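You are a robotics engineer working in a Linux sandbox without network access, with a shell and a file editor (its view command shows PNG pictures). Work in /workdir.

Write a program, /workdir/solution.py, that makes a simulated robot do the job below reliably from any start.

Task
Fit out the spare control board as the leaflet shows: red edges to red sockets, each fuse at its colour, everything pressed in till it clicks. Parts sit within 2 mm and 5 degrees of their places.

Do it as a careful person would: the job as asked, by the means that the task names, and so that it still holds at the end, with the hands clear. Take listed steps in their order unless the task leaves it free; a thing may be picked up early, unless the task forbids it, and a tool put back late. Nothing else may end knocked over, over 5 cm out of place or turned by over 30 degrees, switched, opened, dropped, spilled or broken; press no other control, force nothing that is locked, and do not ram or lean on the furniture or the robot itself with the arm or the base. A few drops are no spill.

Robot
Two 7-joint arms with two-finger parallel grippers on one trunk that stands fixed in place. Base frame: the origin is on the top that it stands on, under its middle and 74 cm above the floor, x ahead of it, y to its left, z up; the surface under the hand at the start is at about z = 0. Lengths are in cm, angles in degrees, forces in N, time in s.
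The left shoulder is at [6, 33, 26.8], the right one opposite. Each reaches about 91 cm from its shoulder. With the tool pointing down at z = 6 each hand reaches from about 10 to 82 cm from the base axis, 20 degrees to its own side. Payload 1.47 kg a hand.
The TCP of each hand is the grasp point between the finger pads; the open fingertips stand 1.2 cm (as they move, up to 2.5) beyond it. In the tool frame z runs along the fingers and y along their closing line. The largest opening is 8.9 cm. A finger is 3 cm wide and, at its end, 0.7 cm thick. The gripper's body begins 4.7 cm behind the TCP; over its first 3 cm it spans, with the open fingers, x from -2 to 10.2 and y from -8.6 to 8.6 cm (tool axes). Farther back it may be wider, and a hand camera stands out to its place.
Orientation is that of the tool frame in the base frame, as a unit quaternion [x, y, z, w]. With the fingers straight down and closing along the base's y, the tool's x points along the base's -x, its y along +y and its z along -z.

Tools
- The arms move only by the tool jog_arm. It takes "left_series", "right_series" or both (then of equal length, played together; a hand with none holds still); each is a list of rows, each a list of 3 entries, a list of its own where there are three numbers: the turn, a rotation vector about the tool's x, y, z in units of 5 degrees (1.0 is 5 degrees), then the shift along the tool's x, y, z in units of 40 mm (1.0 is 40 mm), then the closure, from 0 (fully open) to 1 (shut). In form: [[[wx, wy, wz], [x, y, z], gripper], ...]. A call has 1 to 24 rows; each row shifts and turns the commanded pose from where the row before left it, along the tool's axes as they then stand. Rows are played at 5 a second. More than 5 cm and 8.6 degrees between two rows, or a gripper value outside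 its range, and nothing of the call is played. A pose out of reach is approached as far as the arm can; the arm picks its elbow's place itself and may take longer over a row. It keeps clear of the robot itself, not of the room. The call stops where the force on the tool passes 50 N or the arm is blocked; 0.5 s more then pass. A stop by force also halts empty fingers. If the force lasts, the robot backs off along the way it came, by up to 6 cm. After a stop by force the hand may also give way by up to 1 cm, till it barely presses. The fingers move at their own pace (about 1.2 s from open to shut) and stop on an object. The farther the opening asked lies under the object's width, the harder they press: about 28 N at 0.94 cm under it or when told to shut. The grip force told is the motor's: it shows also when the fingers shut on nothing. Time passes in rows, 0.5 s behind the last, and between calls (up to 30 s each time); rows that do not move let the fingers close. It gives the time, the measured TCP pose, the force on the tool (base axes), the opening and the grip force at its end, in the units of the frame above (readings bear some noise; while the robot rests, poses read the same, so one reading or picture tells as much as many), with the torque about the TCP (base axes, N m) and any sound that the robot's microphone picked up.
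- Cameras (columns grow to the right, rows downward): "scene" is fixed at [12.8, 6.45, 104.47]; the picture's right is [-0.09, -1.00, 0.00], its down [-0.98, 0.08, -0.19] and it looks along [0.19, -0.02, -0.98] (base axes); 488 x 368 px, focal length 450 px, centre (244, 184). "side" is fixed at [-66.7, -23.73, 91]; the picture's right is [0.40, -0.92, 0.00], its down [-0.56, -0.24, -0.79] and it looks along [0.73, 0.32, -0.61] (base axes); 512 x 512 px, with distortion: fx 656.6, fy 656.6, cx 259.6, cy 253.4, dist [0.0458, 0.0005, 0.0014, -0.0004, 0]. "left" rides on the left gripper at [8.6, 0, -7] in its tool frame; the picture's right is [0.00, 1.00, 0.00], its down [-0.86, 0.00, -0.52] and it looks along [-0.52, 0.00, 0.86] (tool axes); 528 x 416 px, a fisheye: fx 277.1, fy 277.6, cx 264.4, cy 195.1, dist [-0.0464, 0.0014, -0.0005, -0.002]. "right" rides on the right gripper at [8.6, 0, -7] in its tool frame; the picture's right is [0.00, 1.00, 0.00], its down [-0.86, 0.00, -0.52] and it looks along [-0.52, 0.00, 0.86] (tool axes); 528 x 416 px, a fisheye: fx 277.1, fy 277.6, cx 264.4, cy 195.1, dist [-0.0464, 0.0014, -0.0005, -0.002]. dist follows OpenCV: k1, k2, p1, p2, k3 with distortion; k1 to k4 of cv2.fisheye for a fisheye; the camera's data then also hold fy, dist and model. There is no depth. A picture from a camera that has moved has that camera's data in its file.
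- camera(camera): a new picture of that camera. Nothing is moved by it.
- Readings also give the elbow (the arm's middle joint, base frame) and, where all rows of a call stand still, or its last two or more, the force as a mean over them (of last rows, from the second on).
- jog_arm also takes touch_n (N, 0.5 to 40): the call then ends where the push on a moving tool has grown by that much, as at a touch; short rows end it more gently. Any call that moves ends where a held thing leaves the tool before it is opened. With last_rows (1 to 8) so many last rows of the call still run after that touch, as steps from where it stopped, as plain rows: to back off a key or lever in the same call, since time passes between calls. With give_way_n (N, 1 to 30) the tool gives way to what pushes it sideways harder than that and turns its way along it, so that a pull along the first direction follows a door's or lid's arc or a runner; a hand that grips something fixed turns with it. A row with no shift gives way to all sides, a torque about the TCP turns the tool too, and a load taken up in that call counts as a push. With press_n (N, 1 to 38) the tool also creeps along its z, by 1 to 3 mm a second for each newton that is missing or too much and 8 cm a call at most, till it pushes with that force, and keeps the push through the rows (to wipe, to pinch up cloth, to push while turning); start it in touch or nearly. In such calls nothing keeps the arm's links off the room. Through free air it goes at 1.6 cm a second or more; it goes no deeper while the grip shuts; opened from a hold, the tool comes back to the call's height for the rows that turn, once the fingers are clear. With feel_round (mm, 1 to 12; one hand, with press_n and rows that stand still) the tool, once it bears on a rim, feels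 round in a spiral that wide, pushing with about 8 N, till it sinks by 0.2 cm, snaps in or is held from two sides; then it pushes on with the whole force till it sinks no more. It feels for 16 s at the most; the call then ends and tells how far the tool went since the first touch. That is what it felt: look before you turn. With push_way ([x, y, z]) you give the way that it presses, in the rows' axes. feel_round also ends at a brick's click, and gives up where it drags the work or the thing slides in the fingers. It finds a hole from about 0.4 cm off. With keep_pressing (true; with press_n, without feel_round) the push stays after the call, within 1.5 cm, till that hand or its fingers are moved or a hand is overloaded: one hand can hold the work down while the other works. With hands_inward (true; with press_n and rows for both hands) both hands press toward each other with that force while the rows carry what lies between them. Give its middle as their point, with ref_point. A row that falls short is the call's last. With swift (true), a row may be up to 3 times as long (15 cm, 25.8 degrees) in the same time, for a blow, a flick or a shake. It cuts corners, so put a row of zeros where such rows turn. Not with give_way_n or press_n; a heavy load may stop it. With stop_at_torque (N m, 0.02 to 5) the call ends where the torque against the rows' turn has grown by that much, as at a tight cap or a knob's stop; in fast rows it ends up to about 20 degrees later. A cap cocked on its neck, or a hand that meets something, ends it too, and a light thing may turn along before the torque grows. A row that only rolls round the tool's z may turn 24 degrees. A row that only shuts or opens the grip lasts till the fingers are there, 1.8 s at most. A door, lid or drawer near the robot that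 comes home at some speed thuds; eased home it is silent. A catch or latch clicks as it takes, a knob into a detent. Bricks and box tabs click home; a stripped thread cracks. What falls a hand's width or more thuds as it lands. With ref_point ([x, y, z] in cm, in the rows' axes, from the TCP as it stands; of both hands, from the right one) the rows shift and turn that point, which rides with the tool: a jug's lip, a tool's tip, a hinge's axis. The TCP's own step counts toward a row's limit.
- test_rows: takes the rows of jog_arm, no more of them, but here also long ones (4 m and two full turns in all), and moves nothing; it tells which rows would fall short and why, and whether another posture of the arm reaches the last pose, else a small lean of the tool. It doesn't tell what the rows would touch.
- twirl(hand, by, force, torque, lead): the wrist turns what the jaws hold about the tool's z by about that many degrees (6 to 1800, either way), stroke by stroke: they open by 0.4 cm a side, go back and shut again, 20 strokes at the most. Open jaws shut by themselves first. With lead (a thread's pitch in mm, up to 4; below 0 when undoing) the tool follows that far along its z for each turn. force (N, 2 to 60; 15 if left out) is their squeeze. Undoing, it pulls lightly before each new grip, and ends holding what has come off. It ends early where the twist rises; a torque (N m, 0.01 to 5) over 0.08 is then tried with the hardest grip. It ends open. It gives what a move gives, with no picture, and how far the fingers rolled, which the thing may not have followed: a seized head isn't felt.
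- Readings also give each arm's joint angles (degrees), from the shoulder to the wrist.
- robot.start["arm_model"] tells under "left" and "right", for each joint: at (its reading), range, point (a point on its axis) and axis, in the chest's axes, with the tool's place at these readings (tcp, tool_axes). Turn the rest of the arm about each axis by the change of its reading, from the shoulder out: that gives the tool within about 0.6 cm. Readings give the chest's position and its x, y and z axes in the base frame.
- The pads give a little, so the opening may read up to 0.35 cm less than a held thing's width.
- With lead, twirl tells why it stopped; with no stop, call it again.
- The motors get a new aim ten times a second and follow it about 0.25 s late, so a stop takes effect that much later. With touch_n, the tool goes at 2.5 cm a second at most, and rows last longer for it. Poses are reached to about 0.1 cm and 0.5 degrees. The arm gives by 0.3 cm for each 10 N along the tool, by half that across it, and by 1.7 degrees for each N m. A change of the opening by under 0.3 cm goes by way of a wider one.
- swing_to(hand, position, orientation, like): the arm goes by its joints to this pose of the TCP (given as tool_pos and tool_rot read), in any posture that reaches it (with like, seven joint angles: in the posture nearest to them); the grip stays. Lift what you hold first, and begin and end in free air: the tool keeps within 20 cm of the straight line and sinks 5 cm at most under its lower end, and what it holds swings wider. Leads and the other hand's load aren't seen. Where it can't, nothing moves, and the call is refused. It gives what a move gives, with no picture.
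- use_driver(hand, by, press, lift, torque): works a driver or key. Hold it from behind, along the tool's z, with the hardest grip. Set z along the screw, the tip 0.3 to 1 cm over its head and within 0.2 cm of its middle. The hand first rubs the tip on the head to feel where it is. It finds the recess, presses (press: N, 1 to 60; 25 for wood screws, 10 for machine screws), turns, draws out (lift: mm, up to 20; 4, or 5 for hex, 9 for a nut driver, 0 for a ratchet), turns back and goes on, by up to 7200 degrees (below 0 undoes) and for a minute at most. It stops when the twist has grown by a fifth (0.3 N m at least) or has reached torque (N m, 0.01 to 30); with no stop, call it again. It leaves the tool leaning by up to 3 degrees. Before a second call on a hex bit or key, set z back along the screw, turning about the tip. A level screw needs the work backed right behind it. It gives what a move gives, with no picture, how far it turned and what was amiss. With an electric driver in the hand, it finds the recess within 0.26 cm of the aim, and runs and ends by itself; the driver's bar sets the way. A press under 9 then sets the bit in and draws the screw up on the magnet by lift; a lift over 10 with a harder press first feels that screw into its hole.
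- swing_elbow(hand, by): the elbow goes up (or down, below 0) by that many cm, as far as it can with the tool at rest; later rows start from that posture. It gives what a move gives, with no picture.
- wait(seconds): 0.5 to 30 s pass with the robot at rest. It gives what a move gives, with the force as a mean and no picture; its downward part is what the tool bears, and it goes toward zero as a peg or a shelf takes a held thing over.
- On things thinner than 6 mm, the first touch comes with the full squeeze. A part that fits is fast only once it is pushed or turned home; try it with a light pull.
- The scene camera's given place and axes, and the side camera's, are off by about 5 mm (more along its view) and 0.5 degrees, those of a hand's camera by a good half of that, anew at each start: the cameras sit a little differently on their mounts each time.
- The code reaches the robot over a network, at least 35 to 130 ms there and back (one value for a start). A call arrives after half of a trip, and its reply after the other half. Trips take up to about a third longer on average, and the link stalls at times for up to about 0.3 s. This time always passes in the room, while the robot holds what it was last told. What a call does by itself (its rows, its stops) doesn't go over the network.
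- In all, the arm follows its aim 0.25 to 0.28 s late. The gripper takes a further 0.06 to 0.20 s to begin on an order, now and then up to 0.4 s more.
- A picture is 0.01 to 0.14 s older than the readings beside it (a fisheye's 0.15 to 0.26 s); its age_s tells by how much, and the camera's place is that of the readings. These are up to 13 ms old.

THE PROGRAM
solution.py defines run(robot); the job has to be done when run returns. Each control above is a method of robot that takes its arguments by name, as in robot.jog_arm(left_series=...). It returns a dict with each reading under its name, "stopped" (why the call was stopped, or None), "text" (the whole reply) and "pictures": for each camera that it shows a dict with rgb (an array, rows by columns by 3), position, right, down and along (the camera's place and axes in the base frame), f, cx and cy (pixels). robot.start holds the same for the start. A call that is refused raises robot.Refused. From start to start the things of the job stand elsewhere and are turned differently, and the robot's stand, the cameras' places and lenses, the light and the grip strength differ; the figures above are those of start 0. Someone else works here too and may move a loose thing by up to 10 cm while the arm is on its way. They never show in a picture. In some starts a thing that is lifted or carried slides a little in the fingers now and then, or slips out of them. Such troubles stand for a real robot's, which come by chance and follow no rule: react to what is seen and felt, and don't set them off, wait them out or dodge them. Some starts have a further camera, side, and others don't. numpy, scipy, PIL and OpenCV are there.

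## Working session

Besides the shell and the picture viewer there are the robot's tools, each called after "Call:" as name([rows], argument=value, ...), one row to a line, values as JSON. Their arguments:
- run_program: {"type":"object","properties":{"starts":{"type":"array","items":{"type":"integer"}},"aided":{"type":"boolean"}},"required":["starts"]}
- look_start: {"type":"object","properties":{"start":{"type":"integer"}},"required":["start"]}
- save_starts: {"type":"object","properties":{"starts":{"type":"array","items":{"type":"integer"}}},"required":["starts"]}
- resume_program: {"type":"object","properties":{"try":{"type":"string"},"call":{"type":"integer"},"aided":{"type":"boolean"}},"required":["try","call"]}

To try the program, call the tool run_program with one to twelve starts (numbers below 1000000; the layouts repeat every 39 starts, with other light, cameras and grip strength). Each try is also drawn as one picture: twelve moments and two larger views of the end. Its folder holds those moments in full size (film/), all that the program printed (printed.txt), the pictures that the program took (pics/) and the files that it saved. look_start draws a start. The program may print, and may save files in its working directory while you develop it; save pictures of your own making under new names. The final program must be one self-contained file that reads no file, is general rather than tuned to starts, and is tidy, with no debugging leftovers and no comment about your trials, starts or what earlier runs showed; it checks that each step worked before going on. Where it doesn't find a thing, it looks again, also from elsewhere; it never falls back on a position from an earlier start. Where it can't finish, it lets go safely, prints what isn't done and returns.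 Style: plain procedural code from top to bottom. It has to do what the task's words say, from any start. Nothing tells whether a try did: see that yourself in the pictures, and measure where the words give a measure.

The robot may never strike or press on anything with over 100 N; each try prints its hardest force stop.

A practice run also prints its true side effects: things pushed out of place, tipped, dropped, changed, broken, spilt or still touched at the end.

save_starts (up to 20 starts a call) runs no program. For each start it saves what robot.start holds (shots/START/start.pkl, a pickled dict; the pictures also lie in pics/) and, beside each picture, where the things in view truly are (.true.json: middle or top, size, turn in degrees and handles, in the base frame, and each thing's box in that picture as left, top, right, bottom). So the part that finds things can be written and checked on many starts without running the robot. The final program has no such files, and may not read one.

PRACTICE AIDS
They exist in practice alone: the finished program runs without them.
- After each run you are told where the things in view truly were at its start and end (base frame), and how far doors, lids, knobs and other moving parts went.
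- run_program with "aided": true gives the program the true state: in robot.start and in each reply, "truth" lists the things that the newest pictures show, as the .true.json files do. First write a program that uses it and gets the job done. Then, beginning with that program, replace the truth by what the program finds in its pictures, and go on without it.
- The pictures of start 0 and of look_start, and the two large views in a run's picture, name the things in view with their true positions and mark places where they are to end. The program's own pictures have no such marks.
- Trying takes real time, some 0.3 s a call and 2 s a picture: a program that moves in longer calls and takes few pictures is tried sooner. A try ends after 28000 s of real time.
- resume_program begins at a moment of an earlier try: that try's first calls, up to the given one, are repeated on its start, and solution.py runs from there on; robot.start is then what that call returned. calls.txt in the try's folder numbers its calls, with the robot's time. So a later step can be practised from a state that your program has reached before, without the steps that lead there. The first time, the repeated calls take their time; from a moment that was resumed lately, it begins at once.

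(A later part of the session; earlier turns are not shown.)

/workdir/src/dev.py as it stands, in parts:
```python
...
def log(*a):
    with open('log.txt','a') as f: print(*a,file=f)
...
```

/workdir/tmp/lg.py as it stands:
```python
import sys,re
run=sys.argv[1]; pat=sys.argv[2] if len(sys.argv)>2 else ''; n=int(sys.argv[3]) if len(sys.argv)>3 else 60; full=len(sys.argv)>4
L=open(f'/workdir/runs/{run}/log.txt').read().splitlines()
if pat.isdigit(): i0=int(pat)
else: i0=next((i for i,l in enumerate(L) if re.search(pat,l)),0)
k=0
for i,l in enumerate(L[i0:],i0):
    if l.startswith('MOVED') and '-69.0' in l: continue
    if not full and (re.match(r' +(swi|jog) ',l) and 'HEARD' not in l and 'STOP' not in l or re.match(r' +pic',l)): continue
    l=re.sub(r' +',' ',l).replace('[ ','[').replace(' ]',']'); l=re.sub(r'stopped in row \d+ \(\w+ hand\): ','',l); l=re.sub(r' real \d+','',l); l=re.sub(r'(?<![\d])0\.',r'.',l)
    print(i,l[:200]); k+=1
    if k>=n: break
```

Call:
run_program(starts=[2,5,7,12,14,19,36,28], aided=true)

```text
start 2: the program ran to its end; ended at 1262 s after 660 calls; force stops 0; side effects: none; picture: runs/021_start2/film.png
truly, at the start (base frame, cm): axis driver middle [54.4, 18.3, 1.1], turned 34.0 degrees; axis driver middle [35.3, 32.7, 1.1], turned -123.0 degrees; axis driver middle [57.3, 34.2, 0.7], turned 15.0 degrees; axis driver middle [40.0, 5.5, 1.1], turned 170.0 degrees; extruder driver middle [29.6, 27.4, 1.1], turned -131.0 degrees; blade fuse middle [23.8, -7.6, 0.3], turned -105.0 degrees; blade fuse middle [17.3, -13.9, 0.3], turned -43.0 degrees; blade fuse middle [22.8, -11.7, 0.3], turned 75.0 degrees; host module middle [30.2, -5.2, 1.0], turned 83.0 degrees; radio module middle [10.4, 7.3, 0.7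], turned -155.0 degrees; terminal block middle [27.0, -16.9, 1.1], turned -149.0 degrees; fan bridge middle [17.3, 17.3, 2.0], turned 157.0 degrees; leaflet middle [53.3, -3.6, 13.3], turned -135.0 degrees; driver holder middle [47.7, 26.5, 0.7], turned -135.0 degrees; module holder middle [17.3, -3.9, 0.7], turned -135.0 degrees
truly, at the end (base frame, cm): axis driver middle [32.2, 11.0, 2.9], turned -136.0 degrees; axis driver middle [36.6, 15.4, 2.9], turned -135.0 degrees; axis driver middle [35.1, 13.9, 2.9], turned -136.0 degrees; axis driver middle [33.7, 12.4, 2.9], turned -136.0 degrees; extruder driver middle [30.7, 9.5, 2.9], turned -135.0 degrees; blade fuse middle [25.9, 9.4, 2.6], turned 45.0 degrees; blade fuse middle [24.8, 10.5, 2.6], turned -135.0 degrees; blade fuse middle [23.7, 11.6, 2.6], turned -135.0 degrees; host module middle [31.7, 17.7, 2.9], turned -136.0 degrees; radio module middle [27.8, 13.8, 2.5], turned -136.0 degrees; terminal block middle [28.3, 6.8, 2.7], turned -135.0 degrees; fan bridge middle [33.7, 12.4, 3.7], turned -135.0 degrees; leaflet middle [53.4, -3.8, 13.3], turned -134.0 degrees; module holder middle [17.3, -3.9, 0.7], turned -135.0 degrees
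All parts are fitted.

start 5: the program ran to its end; ended at 871 s after 473 calls; force stops 0; side effects: none; picture: runs/021_start5/film.png
truly, at the start (base frame, cm): axis driver middle [54.8, 20.0, 1.1], turned -21.0 degrees; axis driver middle [50.7, 51.0, 1.1], turned 1.0 degrees; axis driver middle [34.9, -2.0, 1.1], turned -104.0 degrees; axis driver middle [45.6, 11.6, 1.1], turned -99.0 degrees; extruder driver middle [32.4, 31.3, 1.1], turned 162.0 degrees; blade fuse middle [18.8, 5.5, 0.9], turned -57.0 degrees; blade fuse middle [8.8, 3.4, 0.5], turned -179.0 degrees; blade fuse middle [25.5, -10.0, 0.3], turned 60.0 degrees; host module middle [23.3, -1.6, 1.3], turned -165.0 degrees; radio module middle [14.2, -6.0, 1.3], turned 133.0 degrees; terminal block middle [26.5, 19.9, 1.1], turned 121.0 degrees; fan bridge middle [19.9, 26.9, 2.0], turned -40.0 degrees; leaflet middle [51.8, -9.2, 13.3], turned -136.0 degrees; driver holder middle [51.3, 30.1, 0.7], turned -135.0 degrees; module holder middle [17.2, 2.8, 0.7], turned -134.0 degrees
truly, at the end (base frame, cm): axis driver middle [37.2, 16.0, 2.9], turned -135.0 degrees; axis driver middle [38.7, 17.5, 2.9], turned -134.0 degrees; axis driver middle [40.2, 19.0, 2.9], turned -135.0 degrees; axis driver middle [35.7, 14.5, 2.9], turned -135.0 degrees; extruder driver middle [34.2, 13.0, 2.9], turned -135.0 degrees; blade fuse middle [29.5, 12.9, 2.6], turned 45.0 degrees; blade fuse middle [28.3, 14.0, 2.6], turned 46.0 degrees; blade fuse middle [27.2, 15.2, 2.6], turned -135.0 degrees; host module middle [35.3, 21.3, 2.8], turned -135.0 degrees; radio module middle [31.4, 17.3, 2.5], turned -135.0 degrees; terminal block middle [31.8, 10.3, 2.7], turned -135.0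 degrees; fan bridge middle [37.2, 16.0, 3.7], turned 45.0 degrees; leaflet middle [51.8, -9.2, 13.3], turned -136.0 degrees
All parts are fitted.

start 7: the program ran to its end; ended at 859 s after 479 calls; force stops 0; side effects: none; picture: runs/021_start7/film.png
truly, at the start (base frame, cm): axis driver middle [19.4, 17.2, 1.1], turned -78.0 degrees; axis driver middle [29.9, 33.9, 1.7], turned -40.0 degrees; axis driver middle [26.9, 54.5, 1.1], turned 126.0 degrees; axis driver middle [23.3, 42.6, 1.7], turned -45.0 degrees; extruder driver middle [18.8, 42.8, 1.1], turned -53.0 degrees; blade fuse middle [45.7, -7.3, 0.3], turned 49.0 degrees; blade fuse middle [27.1, -12.1, 0.3], turned 26.0 degrees; blade fuse middle [36.7, 7.9, 0.5], turned 129.0 degrees; host module middle [13.8, -4.5, 1.0], turned 45.0 degrees; radio module middle [25.4, 3.1, 1.3], turned -78.0 degrees; terminal block middle [14.9, 3.3, 1.1], turned 15.0 degrees; fan bridge middle [40.0, 37.9, 2.0], turned 108.0 degrees; module holder middle [30.5, 0.2, 0.7], turned -88.0 degrees; leaflet middle [56.8, 23.8, 13.3], turned -90.0 degrees; driver holder middle [28.4, 42.3, 0.7], turned -88.0 degrees
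truly, at the end (base frame, cm): axis driver middle [30.0, 26.8, 2.9], turned -90.0 degrees; axis driver middle [30.0, 20.5, 2.9], turned -90.0 degrees; axis driver middle [30.0, 22.4, 3.0], turned -89.0 degrees; axis driver middle [30.0, 24.7, 2.9], turned -91.0 degrees; extruder driver middle [30.0, 18.4, 2.9], turned -90.0 degrees; blade fuse middle [26.7, 14.8, 2.6], turned 90.0 degrees; blade fuse middle [25.1, 14.9, 2.7], turned 90.0 degrees; blade fuse middle [23.5, 15.0, 2.6], turned 90.0 degrees; host module middle [24.9, 25.0, 2.9], turned -91.0 degrees; radio module middle [24.9, 19.4, 2.5], turned -90.0 degrees; terminal block middle [30.2, 14.8, 2.7], turned -90.0 degrees; fan bridge middle [30.0, 22.6, 3.7], turned -90.0 degrees; guide wheel middle [28.5, -45.0, 0.5], turned -90.0 degrees; slotted rail middle [41.0, -62.0, 1.0], turned -90.0 degrees; guide wheel middle [28.5, -57.0, 0.5], turned -90.0 degrees; leaflet middle [55.8, -69.0, 13.3], turned -90.0 degrees
All parts are fitted.

start 12: the program ran to its end; ended at 1528 s after 1007 calls; force stops 0; side effects: none; picture: runs/021_start12/film.png
truly, at the start (base frame, cm): axis driver middle [4.3, 47.7, 1.1], turned -133.0 degrees; axis driver middle [15.3, 11.4, 1.7], turned 134.0 degrees; axis driver middle [28.7, 33.5, 1.1], turned 89.0 degrees; axis driver middle [27.7, 45.9, 1.1], turned -46.0 degrees; extruder driver middle [11.9, 39.7, 0.7], turned 29.0 degrees; blade fuse middle [8.9, 4.7, 0.3], turned 148.0 degrees; blade fuse middle [7.4, -11.7, 0.3], turned -36.0 degrees; blade fuse middle [24.5, -5.8, 1.2], turned -110.0 degrees; host module middle [28.5, 7.3, 1.0], turned 65.0 degrees; radio module middle [25.2, 18.5, 1.0], turned 83.0 degrees; terminal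 block middle [-0.7, 17.4, 1.1], turned 2.0 degrees; fan bridge middle [32.4, 21.2, 2.0], turned -112.0 degrees; leaflet middle [48.4, 21.0, 13.3], turned -90.0 degrees; module holder middle [20.0, -0.5, 0.7], turned -90.0 degrees; driver holder middle [20.0, 42.5, 0.7], turned -90.0 degrees
truly, at the end (base frame, cm): axis driver middle [20.0, 22.6, 2.9], turned -90.0 degrees; axis driver middle [20.0, 26.8, 2.9], turned -90.0 degrees; axis driver middle [20.0, 24.7, 2.9], turned -90.0 degrees; axis driver middle [20.0, 20.3, 3.0], turned -90.0 degrees; extruder driver middle [20.1, 18.6, 3.0], turned -89.0 degrees; blade fuse middle [16.7, 15.0, 2.6], turned -90.0 degrees; blade fuse middle [15.1, 15.0, 2.7], turned -91.0 degrees; blade fuse middle [13.5, 14.8, 2.6], turned 90.0 degrees; host module middle [14.9, 25.0, 2.8], turned -89.0 degrees; radio module middle [14.9, 19.4, 2.6], turned -90.0 degrees; terminal block middle [20.2, 14.8, 2.7], turned -90.0 degrees; fan bridge middle [20.0, 22.6, 3.7], turned -90.0 degrees; leaflet middle [48.4, 21.0, 13.3], turned -90.0 degrees; driver holder middle [20.0, 42.5, 0.7], turned -90.0 degrees; guide wheel middle [18.5, -45.0, 0.5], turned -90.0 degrees; leaflet middle [45.8, -69.0, 13.3], turned -90.0 degrees
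All parts are fitted.

start 14: the program ran to its end; ended at 941 s after 516 calls; force stops 0; side effects: none; picture: runs/021_start14/film.png
truly, at the start (base frame, cm): axis driver middle [58.0, 18.5, 1.1], turned 155.0 degrees; axis driver middle [44.9, 23.4, 0.7], turned -165.0 degrees; axis driver middle [48.6, 10.7, 1.1], turned 56.0 degrees; axis driver middle [63.0, 28.8, 0.7], turned -38.0 degrees; extruder driver middle [40.4, 40.0, 1.1], turned -26.0 degrees; blade fuse middle [17.0, 6.0, 1.2], turned 169.0 degrees; blade fuse middle [18.8, 0.7, 0.9], turned -165.0 degrees; blade fuse middle [25.5, -6.8, 0.3], turned 2.0 degrees; host module middle [9.8, 22.0, 1.0], turned -69.0 degrees; radio module middle [36.1, -1.4, 0.7], turned -84.0 degrees; terminal block middle [37.3, 8.1, 1.1], turned -88.0 degrees; fan bridge middle [26.7, 32.5, 2.0], turned 8.0 degrees; driver holder middle [53.0, 30.1, 0.7], turned -133.0 degrees; leaflet middle [54.3, -6.0, 13.3], turned -135.0 degrees; module holder middle [17.7, 1.0, 0.7], turned -143.0 degrees
truly, at the end (base frame, cm): axis driver middle [38.7, 17.5, 2.9], turned -135.0 degrees; axis driver middle [35.7, 14.5, 2.9], turned -135.0 degrees; axis driver middle [40.2, 19.0, 2.9], turned -135.0 degrees; axis driver middle [37.2, 16.0, 2.9], turned -135.0 degrees; extruder driver middle [34.2, 13.0, 2.9], turned -135.0 degrees; blade fuse middle [29.5, 12.9, 2.6], turned 45.0 degrees; blade fuse middle [28.3, 14.0, 2.6], turned 44.0 degrees; blade fuse middle [27.2, 15.2, 2.6], turned -135.0 degrees; host module middle [35.3, 21.3, 2.8], turned -136.0 degrees; radio module middle [31.3, 17.4, 2.5], turned -135.0 degrees; terminal block middle [31.8, 10.3, 2.7], turned -135.0 degrees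; fan bridge middle [37.2, 16.0, 3.7], turned 45.0 degrees; leaflet middle [54.3, -6.0, 13.3], turned -135.0 degrees; module holder middle [17.7, 1.0, 0.7], turned -143.0 degrees
All parts are fitted.

start 19: the program ran to its end; ended at 847 s after 468 calls; force stops 0; side effects: none; picture: runs/021_start19/film.png
truly, at the start (base frame, cm): axis driver middle [20.2, 13.2, 1.1], turned -14.0 degrees; axis driver middle [12.6, 15.6, 1.1], turned 56.0 degrees; axis driver middle [29.2, 39.3, 1.7], turned 73.0 degrees; axis driver middle [21.1, 23.3, 1.1], turned 20.0 degrees; extruder driver middle [42.6, 34.1, 1.1], turned -117.0 degrees; blade fuse middle [27.4, 0.9, 0.9], turned -101.0 degrees; blade fuse middle [20.4, -11.8, 0.3], turned -31.0 degrees; blade fuse middle [26.0, 13.1, 0.9], turned 23.0 degrees; host module middle [11.4, 4.7, 1.0], turned 43.0 degrees; radio module middle [43.3, -10.9, 0.7], turned 21.0 degrees; terminal block middle [45.0, 8.2, 1.1], turned -106.0 degrees; fan bridge middle [44.4, 18.2, 2.0], turned -132.0 degrees; leaflet middle [62.0, 17.0, 13.3], turned -89.0 degrees; module holder middle [34.4, -6.7, 0.7], turned -87.0 degrees; driver holder middle [29.6, 41.9, 0.7], turned -113.0 degrees
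truly, at the end (base frame, cm): axis driver middle [35.0, 17.6, 2.9], turned -90.0 degrees; axis driver middle [35.0, 19.7, 2.9], turned -90.0 degrees; axis driver middle [35.0, 15.5, 2.9], turned -89.0 degrees; axis driver middle [35.0, 21.8, 2.9], turned -90.0 degrees; extruder driver middle [35.0, 13.4, 2.9], turned -90.0 degrees; blade fuse middle [31.7, 10.0, 2.6], turned 91.0 degrees; blade fuse middle [30.1, 10.0, 2.6], turned -90.0 degrees; blade fuse middle [28.5, 9.9, 2.7], turned 90.0 degrees; host module middle [29.9, 20.0, 2.8], turned -90.0 degrees; radio module middle [29.9, 14.4, 2.5], turned -90.0 degrees; terminal block middle [35.2, 9.8, 2.7], turned -90.0 degrees; fan bridge middle [35.0, 17.6, 3.7], turned 90.0 degrees; guide wheel middle [33.5, -50.0, 0.5], turned -90.0 degrees; round spacer middle [39.5, -62.0, 0.5], turned -90.0 degrees; guide wheel middle [33.5, -62.0, 0.5], turned -90.0 degrees; slotted rail middle [46.0, -67.0, 1.0], turned -90.0 degrees
All parts are fitted.

start 36: the program ran to its end; ended at 1178 s after 647 calls; force stops 0; side effects: none; picture: runs/021_start36/film.png
truly, at the start (base frame, cm): axis driver middle [49.2, 24.7, 1.1], turned 132.0 degrees; axis driver middle [43.0, 47.4, 0.7], turned -133.0 degrees; axis driver middle [58.3, 28.5, 1.1], turned 166.0 degrees; axis driver middle [34.8, -6.5, 1.1], turned -23.0 degrees; extruder driver middle [56.0, 16.2, 1.1], turned 103.0 degrees; blade fuse middle [16.7, 4.6, 0.9], turned -72.0 degrees; blade fuse middle [22.6, -8.3, 0.3], turned -130.0 degrees; blade fuse middle [34.5, 2.7, 0.3], turned 29.0 degrees; host module middle [16.4, 15.2, 1.0], turned 113.0 degrees; radio module middle [29.8, 22.7, 1.0], turned 46.0 degrees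; terminal block middle [8.1, 3.1, 1.1], turned 122.0 degrees; fan bridge middle [43.0, 7.0, 2.0], turned -143.0 degrees; leaflet middle [56.1, -5.2, 13.3], turned -135.0 degrees; module holder middle [20.2, 1.9, 0.7], turned -134.0 degrees
truly, at the end (base frame, cm): axis driver middle [38.7, 17.5, 2.9], turned -135.0 degrees; axis driver middle [35.7, 14.5, 2.9], turned -134.0 degrees; axis driver middle [37.2, 16.0, 2.9], turned -135.0 degrees; axis driver middle [40.3, 19.1, 3.0], turned -135.0 degrees; extruder driver middle [34.1, 12.9, 3.0], turned -135.0 degrees; blade fuse middle [29.5, 12.9, 2.6], turned -135.0 degrees; blade fuse middle [28.3, 14.1, 2.6], turned 45.0 degrees; blade fuse middle [27.2, 15.2, 2.6], turned 45.0 degrees; host module middle [35.3, 21.3, 2.9], turned -135.0 degrees; radio module middle [31.3, 17.3, 2.5], turned -135.0 degrees; terminal block middle [31.8, 10.3, 2.7], turned -135.0 degrees; fan bridge middle [37.2, 16.0, 3.7], turned 45.0 degrees; driver holder middle [39.8, 37.8, 0.7], turned -114.0 degrees; leaflet middle [56.1, -5.2, 13.3], turned -135.0 degrees; module holder middle [20.2, 1.9, 0.7], turned -134.0 degrees
All parts are fitted.

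start 28: the program ran to its end; ended at 912 s after 497 calls; force stops 0; side effects: none; picture: runs/021_start28/film.png
truly, at the start (base frame, cm): axis driver middle [44.4, 27.1, 1.1], turned -120.0 degrees; axis driver middle [23.5, 30.7, 1.1], turned -51.0 degrees; axis driver middle [21.8, 26.6, 1.1], turned 50.0 degrees; axis driver middle [27.6, 50.3, 1.1], turned -53.0 degrees; extruder driver middle [17.2, 24.3, 1.1], turned -174.0 degrees; blade fuse middle [20.5, 3.1, 0.3], turned 111.0 degrees; blade fuse middle [18.0, -2.2, 0.3], turned 42.0 degrees; blade fuse middle [27.5, 7.3, 1.5], turned 139.0 degrees; host module middle [50.7, -9.4, 1.0], turned 22.0 degrees; radio module middle [14.2, 14.3, 0.7], turned 118.0 degrees; terminal block middle [24.2, 13.1, 1.1], turned -42.0 degrees; fan bridge middle [44.9, 10.3, 2.0], turned 155.0 degrees; module holder middle [35.0, -5.5, 0.7], turned -90.0 degrees; driver holder middle [35.0, 37.5, 0.7], turned -90.0 degrees; leaflet middle [63.4, 16.0, 13.3], turned -90.0 degrees
truly, at the end (base frame, cm): axis driver middle [35.0, 21.8, 2.9], turned -90.0 degrees; axis driver middle [35.0, 19.7, 2.9], turned -91.0 degrees; axis driver middle [35.0, 17.6, 2.9], turned -90.0 degrees; axis driver middle [35.0, 15.5, 2.9], turned -91.0 degrees; extruder driver middle [35.1, 13.2, 3.0], turned -91.0 degrees; blade fuse middle [31.7, 9.8, 2.6], turned -90.0 degrees; blade fuse middle [30.1, 9.8, 2.7], turned 91.0 degrees; blade fuse middle [28.5, 9.8, 2.7], turned 90.0 degrees; host module middle [29.9, 20.0, 2.8], turned -90.0 degrees; radio module middle [30.0, 14.4, 2.5], turned -90.0 degrees; terminal block middle [35.2, 9.8, 2.7], turned -90.0 degrees; fan bridge middle [35.0, 17.6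, 3.7], turned 90.0 degrees; guide wheel middle [33.5, -50.0, 0.5], turned -90.0 degrees; round spacer middle [39.5, -62.0, 0.5], turned -90.0 degrees; guide wheel middle [33.5, -62.0, 0.5], turned -90.0 degrees; slotted rail middle [46.0, -67.0, 1.0], turned -90.0 degrees
All parts are fitted.
```

```bash
cd /workdir; python tmp/sm.py 021; cat tmp/ins.py; grep -h "SEATED" runs/021_start12/log.txt | sed -E 's/ +/ /g' | cut -c1-170
```

```text
021_start2 128:axis Fl oo!S | 164:axis Hl RRoo!SI | 229:axis Fl (slip)I | 258:axis dl R | 283:axis Hl  | 326:axis Hl oo!S[8id]Mix8I | 463:axis Hl  | 492:axis Hl oo!S | 546:extr Fr oo!S | 580:red Hr oo!SI | 639:blue dl  | 661:blue Hl oo!S | 720:yell Hl oo!SI | 785:term Fr oo!SI | 828:radi Fr oo!S | 863:host Fr ooo!S | 910:fan Fr oo!S
021_start5 60:axis Fl oo!SI | 98:axis Fl oo!SI | 136:axis Fl oo!SIIi | 185:axis Hr oo!S[5id] | 255:extr Fl oo!SII | 295:red dl R | 319:red Hl oo!SI | 381:blue N I | 390:blue dl  | 415:blue Hl oo!S | 467:yell Hl Roo!SI | 535:term Fr oo!SI | 578:radi Fl ooo!S | 626:host Fl oo!S | 660:fan Fl oo!S
021_start7 61:axis Fr  | 94:axis Fr oo!SIIi | 140:axis Fl oo!SI | 179:axis Fl oo!SI | 220:axis Fl oo!S | 258:extr Fl oo!SIi | 301:red Hr oo!SI | 364:blue Hr RRoo!SI | 432:yell Hl Moo!S | 494:term Fr oo!SI | 532:radi Fr ox4 | 592:radi Fr ooo!S | 637:host Fr oo!S | 671:fan Fl oo!S
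021_start12 67:axis Fr oo!SI | 111:axis Fl RRoo!SI | 156:axis Fl bI | 172:axis Fl Rox4!SIiI | 254:axis Fl o | 291:axis Fl oo!SIx4 | 344:extr dl Rx20 | 376:extr dl Rx20 | 417:extr dl Rx15 | 452:extr dl Rx20 | 499:extr dl Rx20 | 537:extr dl Rx20 | 573:extr dl Rx20 | 612:extr dl Rx20 | 654:extr dl Rx10 | 676:extr Hl Roo!SIi | 750:red Fl Rox6RR | 849:red Fl bIi | 870:red Hl oo!SI | 931:blue dl  | 956:blue Hl  | 1024:blue Fr bI | 1044:blue Hl oo!S | 1100:yell Fl oo!S | 1136:term Fl RRoo!S | 1176:radi Fr oo!S | 1213:host Fr oo!S | 1249:fan Fr  | 1281:fan Fr  | 1311:fan Fr  | 1342:fan Fr oo!S
021_start14 59:axis Fl oo!SI | 101:axis Fl oo!SI | 144:axis Hl oo!SI | 201:axis Hl oo!SII | 262:extr Fl oo!SII | 306:red Hr (slip)Ii | 332:red dl  | 356:red Hl RRRoo!SI | 423:blue dl  | 446:blue Hl oo!SI | 509:yell Hl oo!SI | 571:term Fr oo!SI | 610:radi Fr oo!S | 644:host Fl oo!S | 681:fan Fl (slip)iiI | 713:fan Fl oo!S
021_start19 66:axis Fr oo!SI | 108:axis Fr oo!SI | 148:axis Fr oo!SI | 191:axis Fl oo!SII | 235:extr Fl oo!SIib | 277:red Hr (slip)Ii | 306:red dr  | 327:red Hl oo!SI | 390:blue Hl Roo!S | 450:yell N I | 460:yell dr (thud)(slip)I | 487:yell Hr oo!S | 539:term Fl oo!SI | 577:radi Fl oo!S | 611:host Fr oo!S | 650:fan Fl oo!S
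021_start28 63:axis Fl oo!SI | 105:axis Fl oo!SIIIi | 148:axis Fl RRoo!SI | 191:axis Fl oo!S | 229:extr Fr ox6 | 325:extr Fr bII | 344:extr Fr oo!SIi | 389:red Hr oo!SI | 448:blue Hr oo!S | 503:yell Fl bIb | 526:yell Fl bI | 545:yell Fl oo!SI | 585:term Fl oo!SI | 626:radi Fr oo!S | 663:host Fr oo!S | 699:fan Fl oo!S
021_start36 58:axis Fr oo!SI | 100:axis Fl ox4!SI | 165:axis Fl oo!SI | 203:axis Hl oo!SII | 263:extr Fl ooo!SIi | 318:red dl  | 340:red Hl  | 367:red Hl  | 394:red Hl Roo!SI | 460:blue Hl Roo!SI | 526:yell Hl oo!SI | 589:term N I | 599:term dl  | 623:term Hl RRo | 684:term Fr oo!SI | 726:radi Fl I | 752:radi Fl I | 777:radi Fr I | 806:radi Fr ooo!S | 853:host Fr oo!S | 888:fan Fl oo!S
import sys,re,glob
for d in sorted(glob.glob('/workdir/runs/'+sys.argv[1]+'_start*'),key=lambda d:int(d.split('start')[1])):
    L=open(d+'/log.txt').read().splitlines(); cur=''; out=''
    for i,l in enumerate(L+['PLAN x y']):
        if l.startswith('PLAN'):
            if '>' in out and re.search(sys.argv[2],cur): print(d.split('start')[1],cur,out[:int(sys.argv[3]) if len(sys.argv)>3 else 130])
            g=re.findall(r'(left|right) cost [\d.]+ grip (\d),(\d).*?lean (-?\d+)(?: -> (-?\d+))?',l); cur=f"{i} {l[5:9]} "+(f"{g[-1][0][0]}{g[-1][1]}{g[-1][2]} ln{g[-1][4] or g[-1][3]}" if g else ''); out=''
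        v=lambda:','.join('%d'%round(100*float(x)) for x in l.split('[')[1].split()[:3])
        if 'at grasp' in l: last=v()
        if 'HEARD snap' in l: out+='!'
        if 'pushed' in l:
            out+=(' | '+last if last else '')+' >'+v(); last=''
SEATED? axis driver [-5.67 2.5 2.89] up [0.03 0.03 1. ] [err 5,5,-2 tilt 2/0] sh 0.86 fi 0.68 hue 0.93 lead 0.78 g 138 GOOD
SEATED? axis driver [-3.58 2.49 2.89] up [-0. 0.01 1. ] [err 4,3,-2 tilt 1/0] sh 0.76 fi 0.61 hue 0.93 lead 0.37 g 133 GOOD
SEATED? axis driver [-1.51 2.51 2.9 ] up [-0. 0. 1.] [err 1,5,-1 tilt 0/0] sh 0.86 fi 0.84 hue 0.93 lead 0.69 g 220 GOOD
SEATED? axis driver [0.71 2.49 2.89] up [-0.03 -0.01 1. ] [err -7,2,-12 tilt 2/0] sh 0.91 fi 0.82 hue 0.93 lead 0.59 g 228 GOOD
SEATED? extruder driver [2.61 2.61 2.89] up [ 0.03 -0. 1. ] [err 13,4,-11 tilt 2/0] sh 0.75 fi 0.42 hue 0.94 lead 0.06 g 196 GOOD
SEATED? red fuse [ 6.18 -0.74 2.66] up [-0.01 -0.03 1. ] [err 9,9,5 tilt 2/1] sh 0.81 fi 0.49 hue 0.95 lead 0.00 g 89 GOOD
SEATED? blue fuse [ 6.17 -2.38 2.66] up [0.01 0. 1. ] [err 9,5,-5 tilt 1/1] sh 0.75 fi 0.57 hue 0.95 lead 0.00 g 56 GOOD
SEATED? yellow fuse [ 6.2 -4.2 2.64] up [0.02 0.14 0.99] [err -9,-17,4 tilt 8/1] sh 0.86 fi 0.52 hue 0.95 lead 0.00 g 287 GOOD
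SEATED? terminal block [6.31 2.7 2.69] up [-0.01 0.01 1. ] [err 3,3,-1 tilt 1/0] sh 0.83 fi 0.61 hue 0.95 lead 0.00 g 84 GOOD
SEATED? radio module [ 1.72 -2.62 2.51] up [-0.01 -0.01 1. ] [err 3,2,-9 tilt 1/4] sh 0.97 fi 0.89 hue 0.55 lead 0.36 g 886 GOOD
SEATED? host module [-3.89 -2.64 2.81] up [-0.01 -0.01 1. ] [err 2,0,0 tilt 1/0] sh 0.70 fi 0.38 hue 0.89 lead 0.57 g 678 GOOD
SEATED? fan bridge [-1.55 2.51 3.61] up [-0. 0. 1.] [err -3,5,-10 tilt 0/0] sh 0.91 fi 0.80 hue 0.87 lead 0.00 g 2030 GOOD
```

```bash
cd /workdir; ls runs/021_start12 | grep -v '^v[0-9]' ; ls runs/021_start12/pics | tail -4; python tmp/lg.py 021_start12 291 30; python tmp/lg.py 021_start12 712 16
```

```text
calls.txt
film
film.png
log.txt
pics
printed.txt
solution.py
start.pkl
swings.pkl
989_right.json
989_right.png
996_right.json
996_right.png
291 PLAN axis driver [-41.65 7.06 1.23] up [. -. 1.] [err -2,-5,12 tilt 0/0] FIT left cost 1.13 grip 1,1 bite .67 tip [.26 . 1.6] lean -25 -> -25 to [.6 2.5 1.8]
297  refit axis driver [-41.64 7.18 1.09] up [.01 -. 1.] [err -1,7,-2 tilt 0/0] moved [.13 -.01 -.14 .2 -.17 -.32] sh .92 fi .84 hue .93 lead .13 g 731 GOOD
300  refit axis driver [-41.66 7.2 1.1] up [-.01 -. 1.] [err -3,8,-1 tilt 0/0] moved [-. .01 .01 -.14 .71 .39] sh .94 fi .83 hue .93 lead .09 g 821 GOOD
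302  at grasp tool off [-.01 . .03 .35 -.07 -.06]
310  held change [-.06 -.02 .02 -.1 -.33 -.07] slid .01 sh .91 fi .83 hue .94 lead .16 g 175 GOOD was [err 6,2,-1 tilt 0/0] now [err 1,4,0 tilt 0/0]
311  over seat: tool off [-.03 .15 2.81 -.18 .27 .43] board seen [-.02 -.03 -. .04 -.05 .03]
314  held change [-.04 -. .02 -.03 -.76 -.02] slid .01 sh .72 fi .66 hue .94 lead .17 g 35 GOOD was [err 0,4,2 tilt 0/0] now [err -3,4,2 tilt 1/0]
315  over seat: tool off [-.02 -.05 1.02 -.22 1.06 -.] board seen [-.04 -.02 -.01 .06 -.03 .03]
318  at grasp tool off [.06 -.01 .74 .09 .28 -.03]
319  jog l t 431.1 [2.08 2.45 6.27] lean 24 gap 1.37 F [.0, .0, .4] STOP touch
320  pushed tool off [.08 .02 .56 .09 .28 -.03]
321  jog l t 433.7 [2.18 2.44 5.76] lean 25 gap 1.37 F [1.0, -.9, 1.0] STOP it sank and bears again, or is held from two sides HEARD snap
322  pushed tool off [.18 .01 .05 .09 1.1 -.03]
326 SEATED? axis driver [.71 2.49 2.89] up [-.03 -.01 1.] [err -7,2,-12 tilt 2/0] sh .91 fi .82 hue .93 lead .59 g 228 GOOD
327  off seat .11 .00 1.6
333  identify at [26.8 6.6 1.31] [3. . 2.6 . .3 . . . 2.6] extruder driver [26.57 6.3 1.09] up [.98 .03 -.19] sh .80 fi .44 hue .93 lead .12 g 159 GOOD
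334  identify at [26.8 6.6 1.31] [3. . 2.6 . .3 . . . 2.6] yellow fuse [26.84 7.06 1.1] up [.17 .87 .47] [err -3,7,-10 tilt 62/62] sh .85 fi .66 hue .95 lead .00 g 178 GOOD
335  refit yellow fuse [26.88 7.05 1.16] up [.17 .87 .46] [err 0,6,-5 tilt 62/62] moved [-.01 -.03 .07 -.24 -.53 .06] sh .85 fi .64 hue .95 lead .00 g 176 GOOD
341  identify at [-18.4 -5.8 .71] [2.8 . 1.9 . 1.4 . .3 . 1.8] extruder driver [-18.61 -5.59 .78] up [-.98 .01 -.17] [err 1,7,8 tilt 100/100] sh .90 fi .79 hue .89 lead .54 g 380 GOOD
342  identify at [-18.4 -5.8 .71] [2.8 . 1.9 . 1.4 . .3 . 1.8] yellow fuse [-18.64 -5.6 .65] up [-.01 1. -.02] sh .63 fi .21 hue .52 lead .00 g 171 GOOD
343  refit extruder driver [-18.6 -5.6 .76] up [-.99 . -.17] [err 2,6,6 tilt 100/100] moved [-.01 -.02 -.03 .21 .5 -.29] sh .90 fi .79 hue .89 lead .54 g 379 GOOD
344 PLAN extruder driver [-18.6 -5.6 .76] up [-.99 . -.17] [err 2,6,6 tilt 100/100] down left cost 11.90 grip 0,1 bite .43 tip [-.45 . .9] lean -33 -> 48 to [-41.6 8.2 2.19]
345 REFUSED [-24.19 -33.71 -15.18 171.17 -11.16 74.79 1.26] it found no way there; nothing moved
347 REFUSED [-24.19 -33.71 -15.18 171.17 -11.16 74.79 1.26] it found no way there; nothing moved
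349 REFUSED [-24.19 -33.71 -15.18 171.17 -11.16 74.79 1.26] it found no way there; nothing moved
351 REFUSED [-24.19 -33.71 -15.18 171.17 -11.16 74.79 1.26] it found no way there; nothing moved
353 REFUSED [-24.19 -33.71 -15.18 171.17 -11.16 74.79 1.26] it found no way there; nothing moved
354  TRAVEL left refused [-27. -34. -16. 171. -11. 76. 3.] [4.62 16.11 .63] [-24. -34. -15. 171. -11. 75. 1.] [4.29 15.14 .38]
355 REFUSED [-20.35 -34.34 -19.6 171.07 -13.25 75.28 3.29] it found no way there; nothing moved
357 REFUSED [-20.35 -34.34 -19.6 171.07 -13.25 75.28 3.29] it found no way there; nothing moved
712 REFUSED [87.3 -52. 34.28 111.3 -44.54 114.77 168.09] it found no way there; nothing moved
721  held change [-.11 .01 -. -.12 -.5 .59] slid .06 sh .87 fi .78 hue .94 lead .58 g 194 GOOD was [err -9,-2,-8 tilt 0/2] now [err 1,-1,-5 tilt 0/2]
722  over seat: tool off [.03 .01 2.89 .24 -.35 -.49] board seen [.03 -.03 -.02 .01 -.05 -.04]
725  held change [-.11 . .07 -.04 -1.69 .05] slid .04 sh .74 fi .52 hue .94 lead .44 g 100 GOOD was [err 6,9,0 tilt 0/2] now [err 15,9,-4 tilt 2/2]
726  over seat: tool off [-.02 -. 1.01 .24 -2. -.02] board seen [.04 -.03 -.02 -.02 -.08 -.06]
729  at grasp tool off [-.03 .06 .79 -.38 -.3 -.04]
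730  jog r t 699.8 [2.92 2.55 6.78] lean 13 gap 1.4 F [-.6, -.7, .8] STOP touch
731  pushed tool off [-.01 .01 .57 .11 -.12 -.06]
732  jog r t 702.1 [2.81 2.57 6.24] lean 13 gap 1.4 F [.6, .9, .5] STOP it sank and bears again, or is held from two sides HEARD snap
733  pushed tool off [-.12 .03 .03 -.07 .04 .08]
737 SEATED? extruder driver [2.61 2.61 2.89] up [.03 -. 1.] [err 13,4,-11 tilt 2/0] sh .75 fi .42 hue .94 lead .06 g 196 GOOD
738  off seat .14 .00 2.1
747  identify at [16.4 -8.6 .71] [3.4 . . . .4 . 2.2 . .] red fuse [16.42 -8.6 .23] up [.05 .99 .11] [err 3,2,-8 tilt 83/90] sh .79 fi .57 hue .94 lead .00 g 405 GOOD
748  identify at [16.4 -8.6 .71] [3.4 . . . .4 . 2.2 . .] radio module [16.3 -8.58 1.72] up [-.57 .81 -.12] sh .26 fi .17 hue .78 lead .53 g 112 bad
749  refit red fuse [16.42 -8.61 .27] up [.01 .99 .11] [err 3,1,-3 tilt 84/90] moved [-.02 -. .05 -1.8 -2.24 -.61] sh .79 fi .57 hue .94 lead .00 g 408 GOOD
750 PLAN red fuse [16.42 -8.61 .27] up [.01 .99 .11] [err 3,1,-3 tilt 84/90] FIT left cost 12.17 grip 1,0 bite .33 tip [. 1.05 .92] lean 51 -> -32 to [6.2 -.8 1.75]
```

```bash
cd /workdir; cat > tmp/fin.py <<'EOF'
import sys,re,glob,numpy as np
P=[(x,2.5,2.9) for x in (-5.7,-3.6,-1.5,.6,2.7)]+[(6.2,y,2.655) for y in(-.8,-2.4,-4)]+[(6.3,2.7,2.695),(1.7,-2.6,2.51),(-3.9,-2.6,2.85),(-1.5,2.5,3.57)]
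P=np.array(P)
for d in sorted(glob.glob('/workdir/runs/'+sys.argv[1]+'_start*'),key=lambda d:int(d.split('start')[1])):
    R={}; pushed=[]
    for l in open(d+'/log.txt'):
        if l.startswith('PLAN'): pushed=[]
        if 'pushed tool' in l: pushed.append([float(x) for x in l.split('[')[1].split()[:3]])
        m=re.match(r'SEATED\? (\w+) \w+ \[(.*?)\].*err (-?\d+),(-?\d+),(-?\d+) tilt \d+/(\d+)',l)
        if m:
            t=np.array(m[2].split(),float)-np.array([m[3],m[4],m[5]],float)/100
            i=11 if m[1]=='fan' else np.linalg.norm(P[:11]-t,axis=1).argmin(); R[i]=(t-P[i],m[6],pushed[-2:])
    off=np.median([R[i][0] for i in R if i in(0,1,2,3,4,8,9,10)],0)
    print(d.split('start')[1],' '.join('%d:%d,%d,%d%s'%(i,*np.round(100*(R[i][0]-off)),'/'+R[i][1] if int(R[i][1])>1 else '')+('f' if R[i][2] and R[i][2][0][2]>.3 else '') for i in sorted(R)))
EOF
python tmp/fin.py 021
```

```text
2 0:3,-2,-1f 1:6,-2,0 2:0,6,0 3:-5,0,0 4:-3,0,0f 5:-5,0,-4f 6:-5,3,-4f 7:-4,8,-4f 8:-2,2,1 9:0,1,0f 10:9,-1,6f 11:0,6,13f
5 0:-4,1,0 1:-2,1,0 2:1,-1,0 3:2,-1,0 4:4,-2,1 5:-7,3,-4f 6:0,-1,-6f 7:-7,-3,-6f 8:5,-1,0 9:-3,7,0f 10:-1,1,-5f 11:0,-1,14
7 0:0,1,-1 1:0,1,0 2:20,0,10f 3:0,0,0 4:0,-1,0 5:9,-1,-5f 6:-2,-2,4/4f 7:-12,-2,-5f 8:0,-1,1 9:-1,-1,-1f 10:-2,1,5f 11:0,1,13
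12 0:0,-1,0f 1:0,0,0 2:0,0,0 3:20,1,10f 4:-20,11,9f 5:-9,1,-5f 6:-10,1,4f 7:11,1,-6f 8:0,1,-1 9:1,0,8/4f 10:1,0,-5f 11:0,0,13
14 0:-4,-1,0f 1:-2,0,0 2:0,0,0 3:2,1,0 4:4,1,0 5:-5,6,-5f 6:2,4,-5f 7:-5,1,-5f 8:5,3,1 9:0,-6,-1f 10:0,0,-5f 11:0,0,13f
19 0:0,2,0 1:0,2,0 2:0,0,0 3:0,-1,0 4:-1,0,-1 5:-12,-3,-6f 6:-13,-3,-6f 7:-3,-3,4/2f 8:0,-2,0 9:-2,0,-2f 10:-2,2,-6f 11:0,2,13
28 0:-1,-1,0 1:0,-1,1 2:-1,0,0 3:0,0,1 4:19,11,10 5:10,3,-6f 6:11,2,4f 7:12,2,4/2f 8:-1,3,0f 9:1,11,-1f 10:1,-1,-5f 11:-1,0,13
36 0:-19,-1,7 1:-3,-1,-1f 2:-2,-1,-1 3:2,0,-1f 4:16,0,10f 5:-8,5,-5f 6:-7,-5,-5f 7:-7,-1,-5f 8:3,2,1 9:5,1,-1/2f 10:-2,1,3f 11:-2,-1,12f
```

```bash
cd /workdir; cat > tmp/ins2.py <<'EOF'
import sys,re,glob,numpy as np
for d in sorted(glob.glob('/workdir/runs/'+sys.argv[1]+'_start*'),key=lambda d:int(d.split('start')[1])):
    L=open(d+'/log.txt').read().splitlines(); cur=''; out=''
    for i,l in enumerate(L+['PLAN x y']):
        if l.startswith('PLAN'):
            if '>' in out and re.search(sys.argv[2],cur): print(d.split('start')[1],cur,out[-170:])
            g=re.findall(r'(left|right) cost [\d.]+ grip (\d),(\d).*?lean (-?\d+)(?: -> (-?\d+))?',l); cur=f"{i} {l[5:9]} "+(f"{'H'*(len(g)-1)}{g[-1][1]}{g[-1][2]} ln{g[-1][4] or g[-1][3]}" if g else ''); out=''; last=''
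        v=lambda:','.join('%d'%round(100*float(x)) for x in l.split('[')[1].split()[:3])
        if 'held change' in l: m=re.search(r'now \[err (\S+) tilt (\S+)\]',l); e=f"e{m[1]} {m[2]}" if m else 'e?'
        if 'at grasp' in l: last=v()
        if 'HEARD snap' in l: out+='!'
        if 'pushed' in l:
            out+=(' | '+e if last else '')+' >'+v(); last=''
        m=re.match(r'SEATED\? (\w+) \w+ \[(.*?)\].*err (-?\d+),(-?\d+),(-?\d+) tilt \d+/(\d+)',l)
        if m:
            t=float(m[2].split()[0]); x=min((-5.7,-3.6,-1.5,.6,2.7,6.2,1.7,-3.9),key=lambda x:abs(x-t))
            out+=' S %d true %d'%(100*(t-x),100*(t-x)-int(m[3]))
EOF
python tmp/ins2.py 021 'axis|extr'
```

```text
2 128 axis 10 ln-5  | e5,17,3 3/3 >-5,9,44! >-2,-10,-13 S 8 true 2
2 164 axis H11 ln0 ! | e-2,10,0 1/1 >0,-9,13 S -2 true 5
2 326 axis H11 ln0 ! | e-11,3,11 0/2 >0,-13,12 S -2 true 0
2 492 axis H11 ln-5  | e-2,11,-7 1/2 >-4,3,9! >-12,-5,-1 S -1 true -5
2 546 extr 11 ln5  | e-2,6,1 1/1 >-6,-3,61! >1,-19,9 S 0 true -3
5 60 axis 10 ln5 ! | e2,1,0 0/0 >4,4,-5 S 4 true -7
5 98 axis 11 ln0 ! | e11,-3,6 1/1 >-3,2,-2 S 0 true -6
5 136 axis 11 ln0 ! | e8,1,3 1/1 >-3,0,-2 S 2 true -2
5 185 axis H11 ln0 ! | e-7,-3,10 0/1 >-2,1,-3 S -2 true -2
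5 255 extr 11 ln-15 ! | e14,-5,6 3/1 >12,4,-2 S -6 true 0
7 94 axis 10 ln0  | e-2,6,2 4/7 >0,2,9! >3,2,-3 S 0 true 2
7 140 axis 11 ln-25 ! | e4,-2,-2 0/3 >-2,-4,0 S 7 true 2
7 179 axis 11 ln-15  | e-6,3,-5 0/2 >4,6,53! >15,2,-5 S 14 true 21
7 220 axis 11 ln-15 ! | e-3,0,0 1/0 >-11,-1,-2 S 5 true 2
7 258 extr 11 ln-35  | e-2,5,1 1/1 >3,4,2! >-1,2,-6 S 11 true 1
12 67 axis 10 ln-1  | e5,42,28 1/4 >-8,-8,80! >-2,16,27 S 3 true -1
12 111 axis 11 ln35 ! | e6,3,-7 3/6 >3,-4,-3 S 2 true -1
12 172 axis 11 ln35  | e-5,5,1 0/6 >5,-2,7 >1,0,-1 | e3,0,-1 0/6 >-3,-4,8 >-7,0,1 | e-6,5,2 1/6 >-9,1,9! >-13,2,-2 S -1 true -2
12 291 axis 11 ln-25  | e-3,4,2 1/0 >8,2,56! >18,1,5 S 10 true 18
12 676 extr H11 ln-15  | e15,9,-4 2/2 >-1,1,57! >-12,3,3 S -9 true -22
14 59 axis 10 ln-5  | e2,2,-4 1/0 >0,1,42! >-2,-13,-13 S 0 true -5
14 101 axis 11 ln-5  | e7,-3,7 2/1 >-3,4,6! >-7,-1,-6 S 1 true -2
14 144 axis H11 ln0 ! | e-7,4,10 0/1 >2,-6,7 S -6 true -1
14 201 axis H11 ln0 ! | e-6,3,16 0/1 >6,-3,5 S -4 true 1
14 262 extr 11 ln0  | e7,1,7 0/0 >-6,5,6! >-11,1,-3 S -1 true 2
19 66 axis 10 ln-15  | e-1,-9,2 1/1 >-4,-1,6! >-2,2,-6 S 7 true 6
19 108 axis 11 ln5 ! | e0,-6,0 0/1 >4,6,-1 S 7 true 6
19 148 axis 11 ln0  | e2,-4,3 0/1 >-9,-2,6! >-4,4,-5 S 3 true 6
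19 191 axis 11 ln-15  | e-20,-8,3 0/1 >1,2,3! >-5,6,-7 S -1 true 5
19 235 extr 11 ln0  | e-20,-3,2 0/0 >5,5,9! >-1,3,-1 S -5 true 4
28 63 axis 10 ln0 ! | e1,0,1 0/1 >-3,3,4 S -4 true -4
28 105 axis 11 ln-25 ! | e6,5,1 0/1 >4,3,1 S 2 true -3
28 148 axis 11 ln35 ! | e4,-4,-4 2/3 >1,0,4 S 2 true -4
28 191 axis 11 ln0 ! | e-1,-4,3 0/0 >-4,0,3 S 0 true -4
28 229 extr 11 ln-25 8/9 >-2,6,19 >-23,3,-2 | e-56,-5,-12 12/24 >0,12,66 >8,-5,6 | e-7,-3,-6 8/14 >3,-4,0 >-16,-5,-14 | e-21,-9,-11 2/13 >-1,2,-6 >-31,7,-28 | e-51,1,-23 3/22 >9,5,6 >-1,12,-8
28 344 extr 11 ln-25 ! | e4,-8,1 1/0 >3,3,11 S 25 true 15
36 58 axis 11 ln-5  | e4,1,0 0/0 >-7,-8,9! >-8,-8,5 S -22 true -26
36 100 axis 11 ln0  | e-5,0,3 1/0 >-4,0,56 >-25,29,-4 | e-11,-4,-3 1/1 >-6,-4,50 >-18,8,-5 | e-11,6,-5 1/0 >-5,-11,50! >-21,-23,-9 S -6 true -10
36 165 axis 11 ln0 ! | e9,-1,-4 0/1 >11,10,3 S -7 true -9
36 203 axis H11 ln0  | e-10,4,18 0/1 >-4,-1,55! >2,2,1 S -9 true -5
36 263 extr 11 ln-7  | e-4,3,-7 0/1 >-1,5,53 >29,7,-10 | e-9,-1,-11 3/2 >-3,2,48! >21,-18,-3 S 2 true 9
```

```bash
cd /workdir; python tmp/lg.py 021_start12 1249 26 f | cut -c1-170; echo; python tmp/lg.py 021_start36 726 22 f | cut -c1-170
```

```text
1249 PLAN fan bridge [-.15 14.93 1.99] up [-. . 1.] [err -1,7,-2 tilt 0/0] FIT right cost 1.19 grip 1,1 bite 1.16 tip [.18 . 1.95] lean 15 -> 15 to [-1.5 2.5 1.58]
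1250  swi r t 1360.0 [.27 14.83 13.2] lean 15 gap 4.19 F [-.1, -.2, -.1] dq 2
1251  swi r t 1360.9 [.23 14.86 9.76] lean 15 gap 4.19 F [.2, 1.0, .6] dq 1
1252  jog r t 1362.1 [.27 14.81 9.74] lean 15 gap 4.99 F [-.5, .7, -.1]
1253  jog r t 1363.2 [.27 14.82 8.23] lean 15 gap 4.99 F [-.3, .6, .2]
1254  pic 143 right
1255  refit fan bridge [-.2 14.96 1.99] up [.01 . 1.] [err -7,10,-2 tilt 0/0] moved [.04 .07 -. .27 -.23 .02] sh .64 fi .53 hue .85 lead .00 g 1818 GOOD
1256  jog r t 1366.2 [.38 14.63 5.13] lean 15 gap 4.99 F [.2, .0, .1]
1257  pic 144 right
1258  refit fan bridge [-.22 14.98 2.] up [. -. 1.] [err -8,12,-1 tilt 0/0] moved [.02 .01 .01 -.1 -.14 -.01] sh .56 fi .50 hue .85 lead .00 g 1902 GOOD
1259  jog r t 1368.5 [.27 14.65 4.27] lean 15 gap 4.99 F [-.3, .0, -.2]
1260  at grasp tool off [.07 -.16 .02 -.01 -.25 -.17]
1261  jog r t 1370.2 [.27 14.73 4.26] lean 15 gap 4.22 F [-1.1, -.7, -.6]
1262  jog r t 1372.8 [.37 14.55 9.13] lean 15 gap 4.22 F [.0, .2, -1.4]
1263  swi r t 1373.7 [-.43 10.68 11.09] lean 15 gap 4.22 F [.4, -.7, -.8] dq 1
1264  swi r t 1374.8 [-1.01 2.41 11.32] lean 15 gap 4.22 F [.1, -1.0, .0] dq 2
1265  jog r t 1376.5 [-.95 2.53 8.67] lean 15 gap 4.22 F [-.6, -.4, .2]
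1266  pic 145 right
1267  held change [.06 . .01 .13 1.77 -.23] slid .04 sh .12 fi .18 hue .85 lead .00 g 173 bad was [err -7,4,-3 tilt 0/0] now [err -7,4,-2 tilt 2/0]
1268  jog r t 1379.9 [-.97 2.63 12.81] lean 15 gap 4.22 F [-.7, -.3, -1.1]
1269  jog r t 1381.3 [-.97 2.63 12.77] lean 15 gap 4.22 F [1.1, -.7, -1.4]
1270  swi r t 1384.4 [41.56 13.47 9.73] lean 15 gap 4.22 F [-.1, .4, -1.0] dq 1
1271  jog r t 1386.6 [41.49 13.43 5.79] lean 15 gap 4.22 F [-.2, .4, -.5]
1272  pic 146 right
1273  held change [-.09 -. -.02 .24 -.31 -.12] slid .05 sh .50 fi .37 hue .85 lead .00 g 1661 bad was [err -5,-4,9 tilt 0/1] now [err -1,4,8 tilt 1/1]
1274  jog r t 1388.8 [41.49 13.38 4.66] lean 15 gap 4.22 F [.3, .3, -1.1]

726 PLAN radio module [-1.12 -7.47 1.] up [-.01 -.43 .9] [err -4,4,2 tilt 26/25] FIT left cost 4.00 grip 0,0 bite .27 tip [. -.18 .81] lean 22 -> -4 to [1.7 -2.6 1.8]
727  swi r t 935.5 [27.86 27.49 33.89] lean 0 gap .0 F [.3, .2, -1.0] dq 0
728  swi l t 937.9 [-34.34 -20.63 20.81] lean 44 gap 3.12 F [-.8, .8, -.1] dq 1
729  swi l t 940.1 [-1.09 -8.31 9.04] lean 22 gap 3.12 F [.3, .6, -.5] dq 1
730  jog l t 941.4 [-1.19 -8.29 9.02] lean 22 gap 2.92 F [.3, .2, .8]
731  jog l t 942.8 [-1.14 -8.36 7.46] lean 22 gap 2.92 F [-.3, .6, -.1]
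732  pic 125 left
733  refit radio module [-1.28 -7.47 1.] up [-. -.44 .9] [err -20,4,2 tilt 26/25] moved [.12 .12 . -.19 -.45 .3] sh .96 fi .88 hue .74 lead .81 g 386 GOOD
734  jog l t 945.5 [-1.28 -8.34 4.47] lean 22 gap 2.92 F [.2, -.4, -.1]
735  pic 126 left
736  refit radio module [-1.32 -7.52 1.02] up [-.01 -.42 .91] [err -24,-1,4 tilt 25/25] moved [-.02 .06 .01 .55 .87 -.13] sh .95 fi .86 hue .74 lead .84 g 518 GOOD
737  jog l t 948.1 [-1.34 -8.4 3.49] lean 22 gap 2.92 F [-.6, -.4, -.2]
738  at grasp tool off [-.01 -.08 -.03 .3 .44 .14]
739  jog l t 949.3 [-1.26 -8.4 3.56] lean 22 gap 1.48 F [-5.9, 1.2, 11.1]
740  jog l t 951.4 [-1.28 -8.4 3.59] lean 22 gap 2.88 F [-.8, -.4, -.2]
741  jog l t 954.0 [-1.37 -8.43 8.38] lean 22 gap 2.88 F [-.5, 1.4, .4]
742  jog l t 955.4 [-1.39 -8.43 8.4] lean 22 gap .0 F [.0, -.1, .6]
743  swi l t 957.3 [-7.04 6.45 19.66] lean 49 gap .0 F [-.3, .0, .4] dq 2
744  swi l t 959.2 [2.38 -6.93 19.63] lean 31 gap .0 F [.1, -.4, -.7] dq 4
745  pic 127 left
746  swi l t 962.6 [-.81 -7.98 8.95] lean 15 gap .0 F [-.1, .4, .0] dq 2
747  pic 128 left
```

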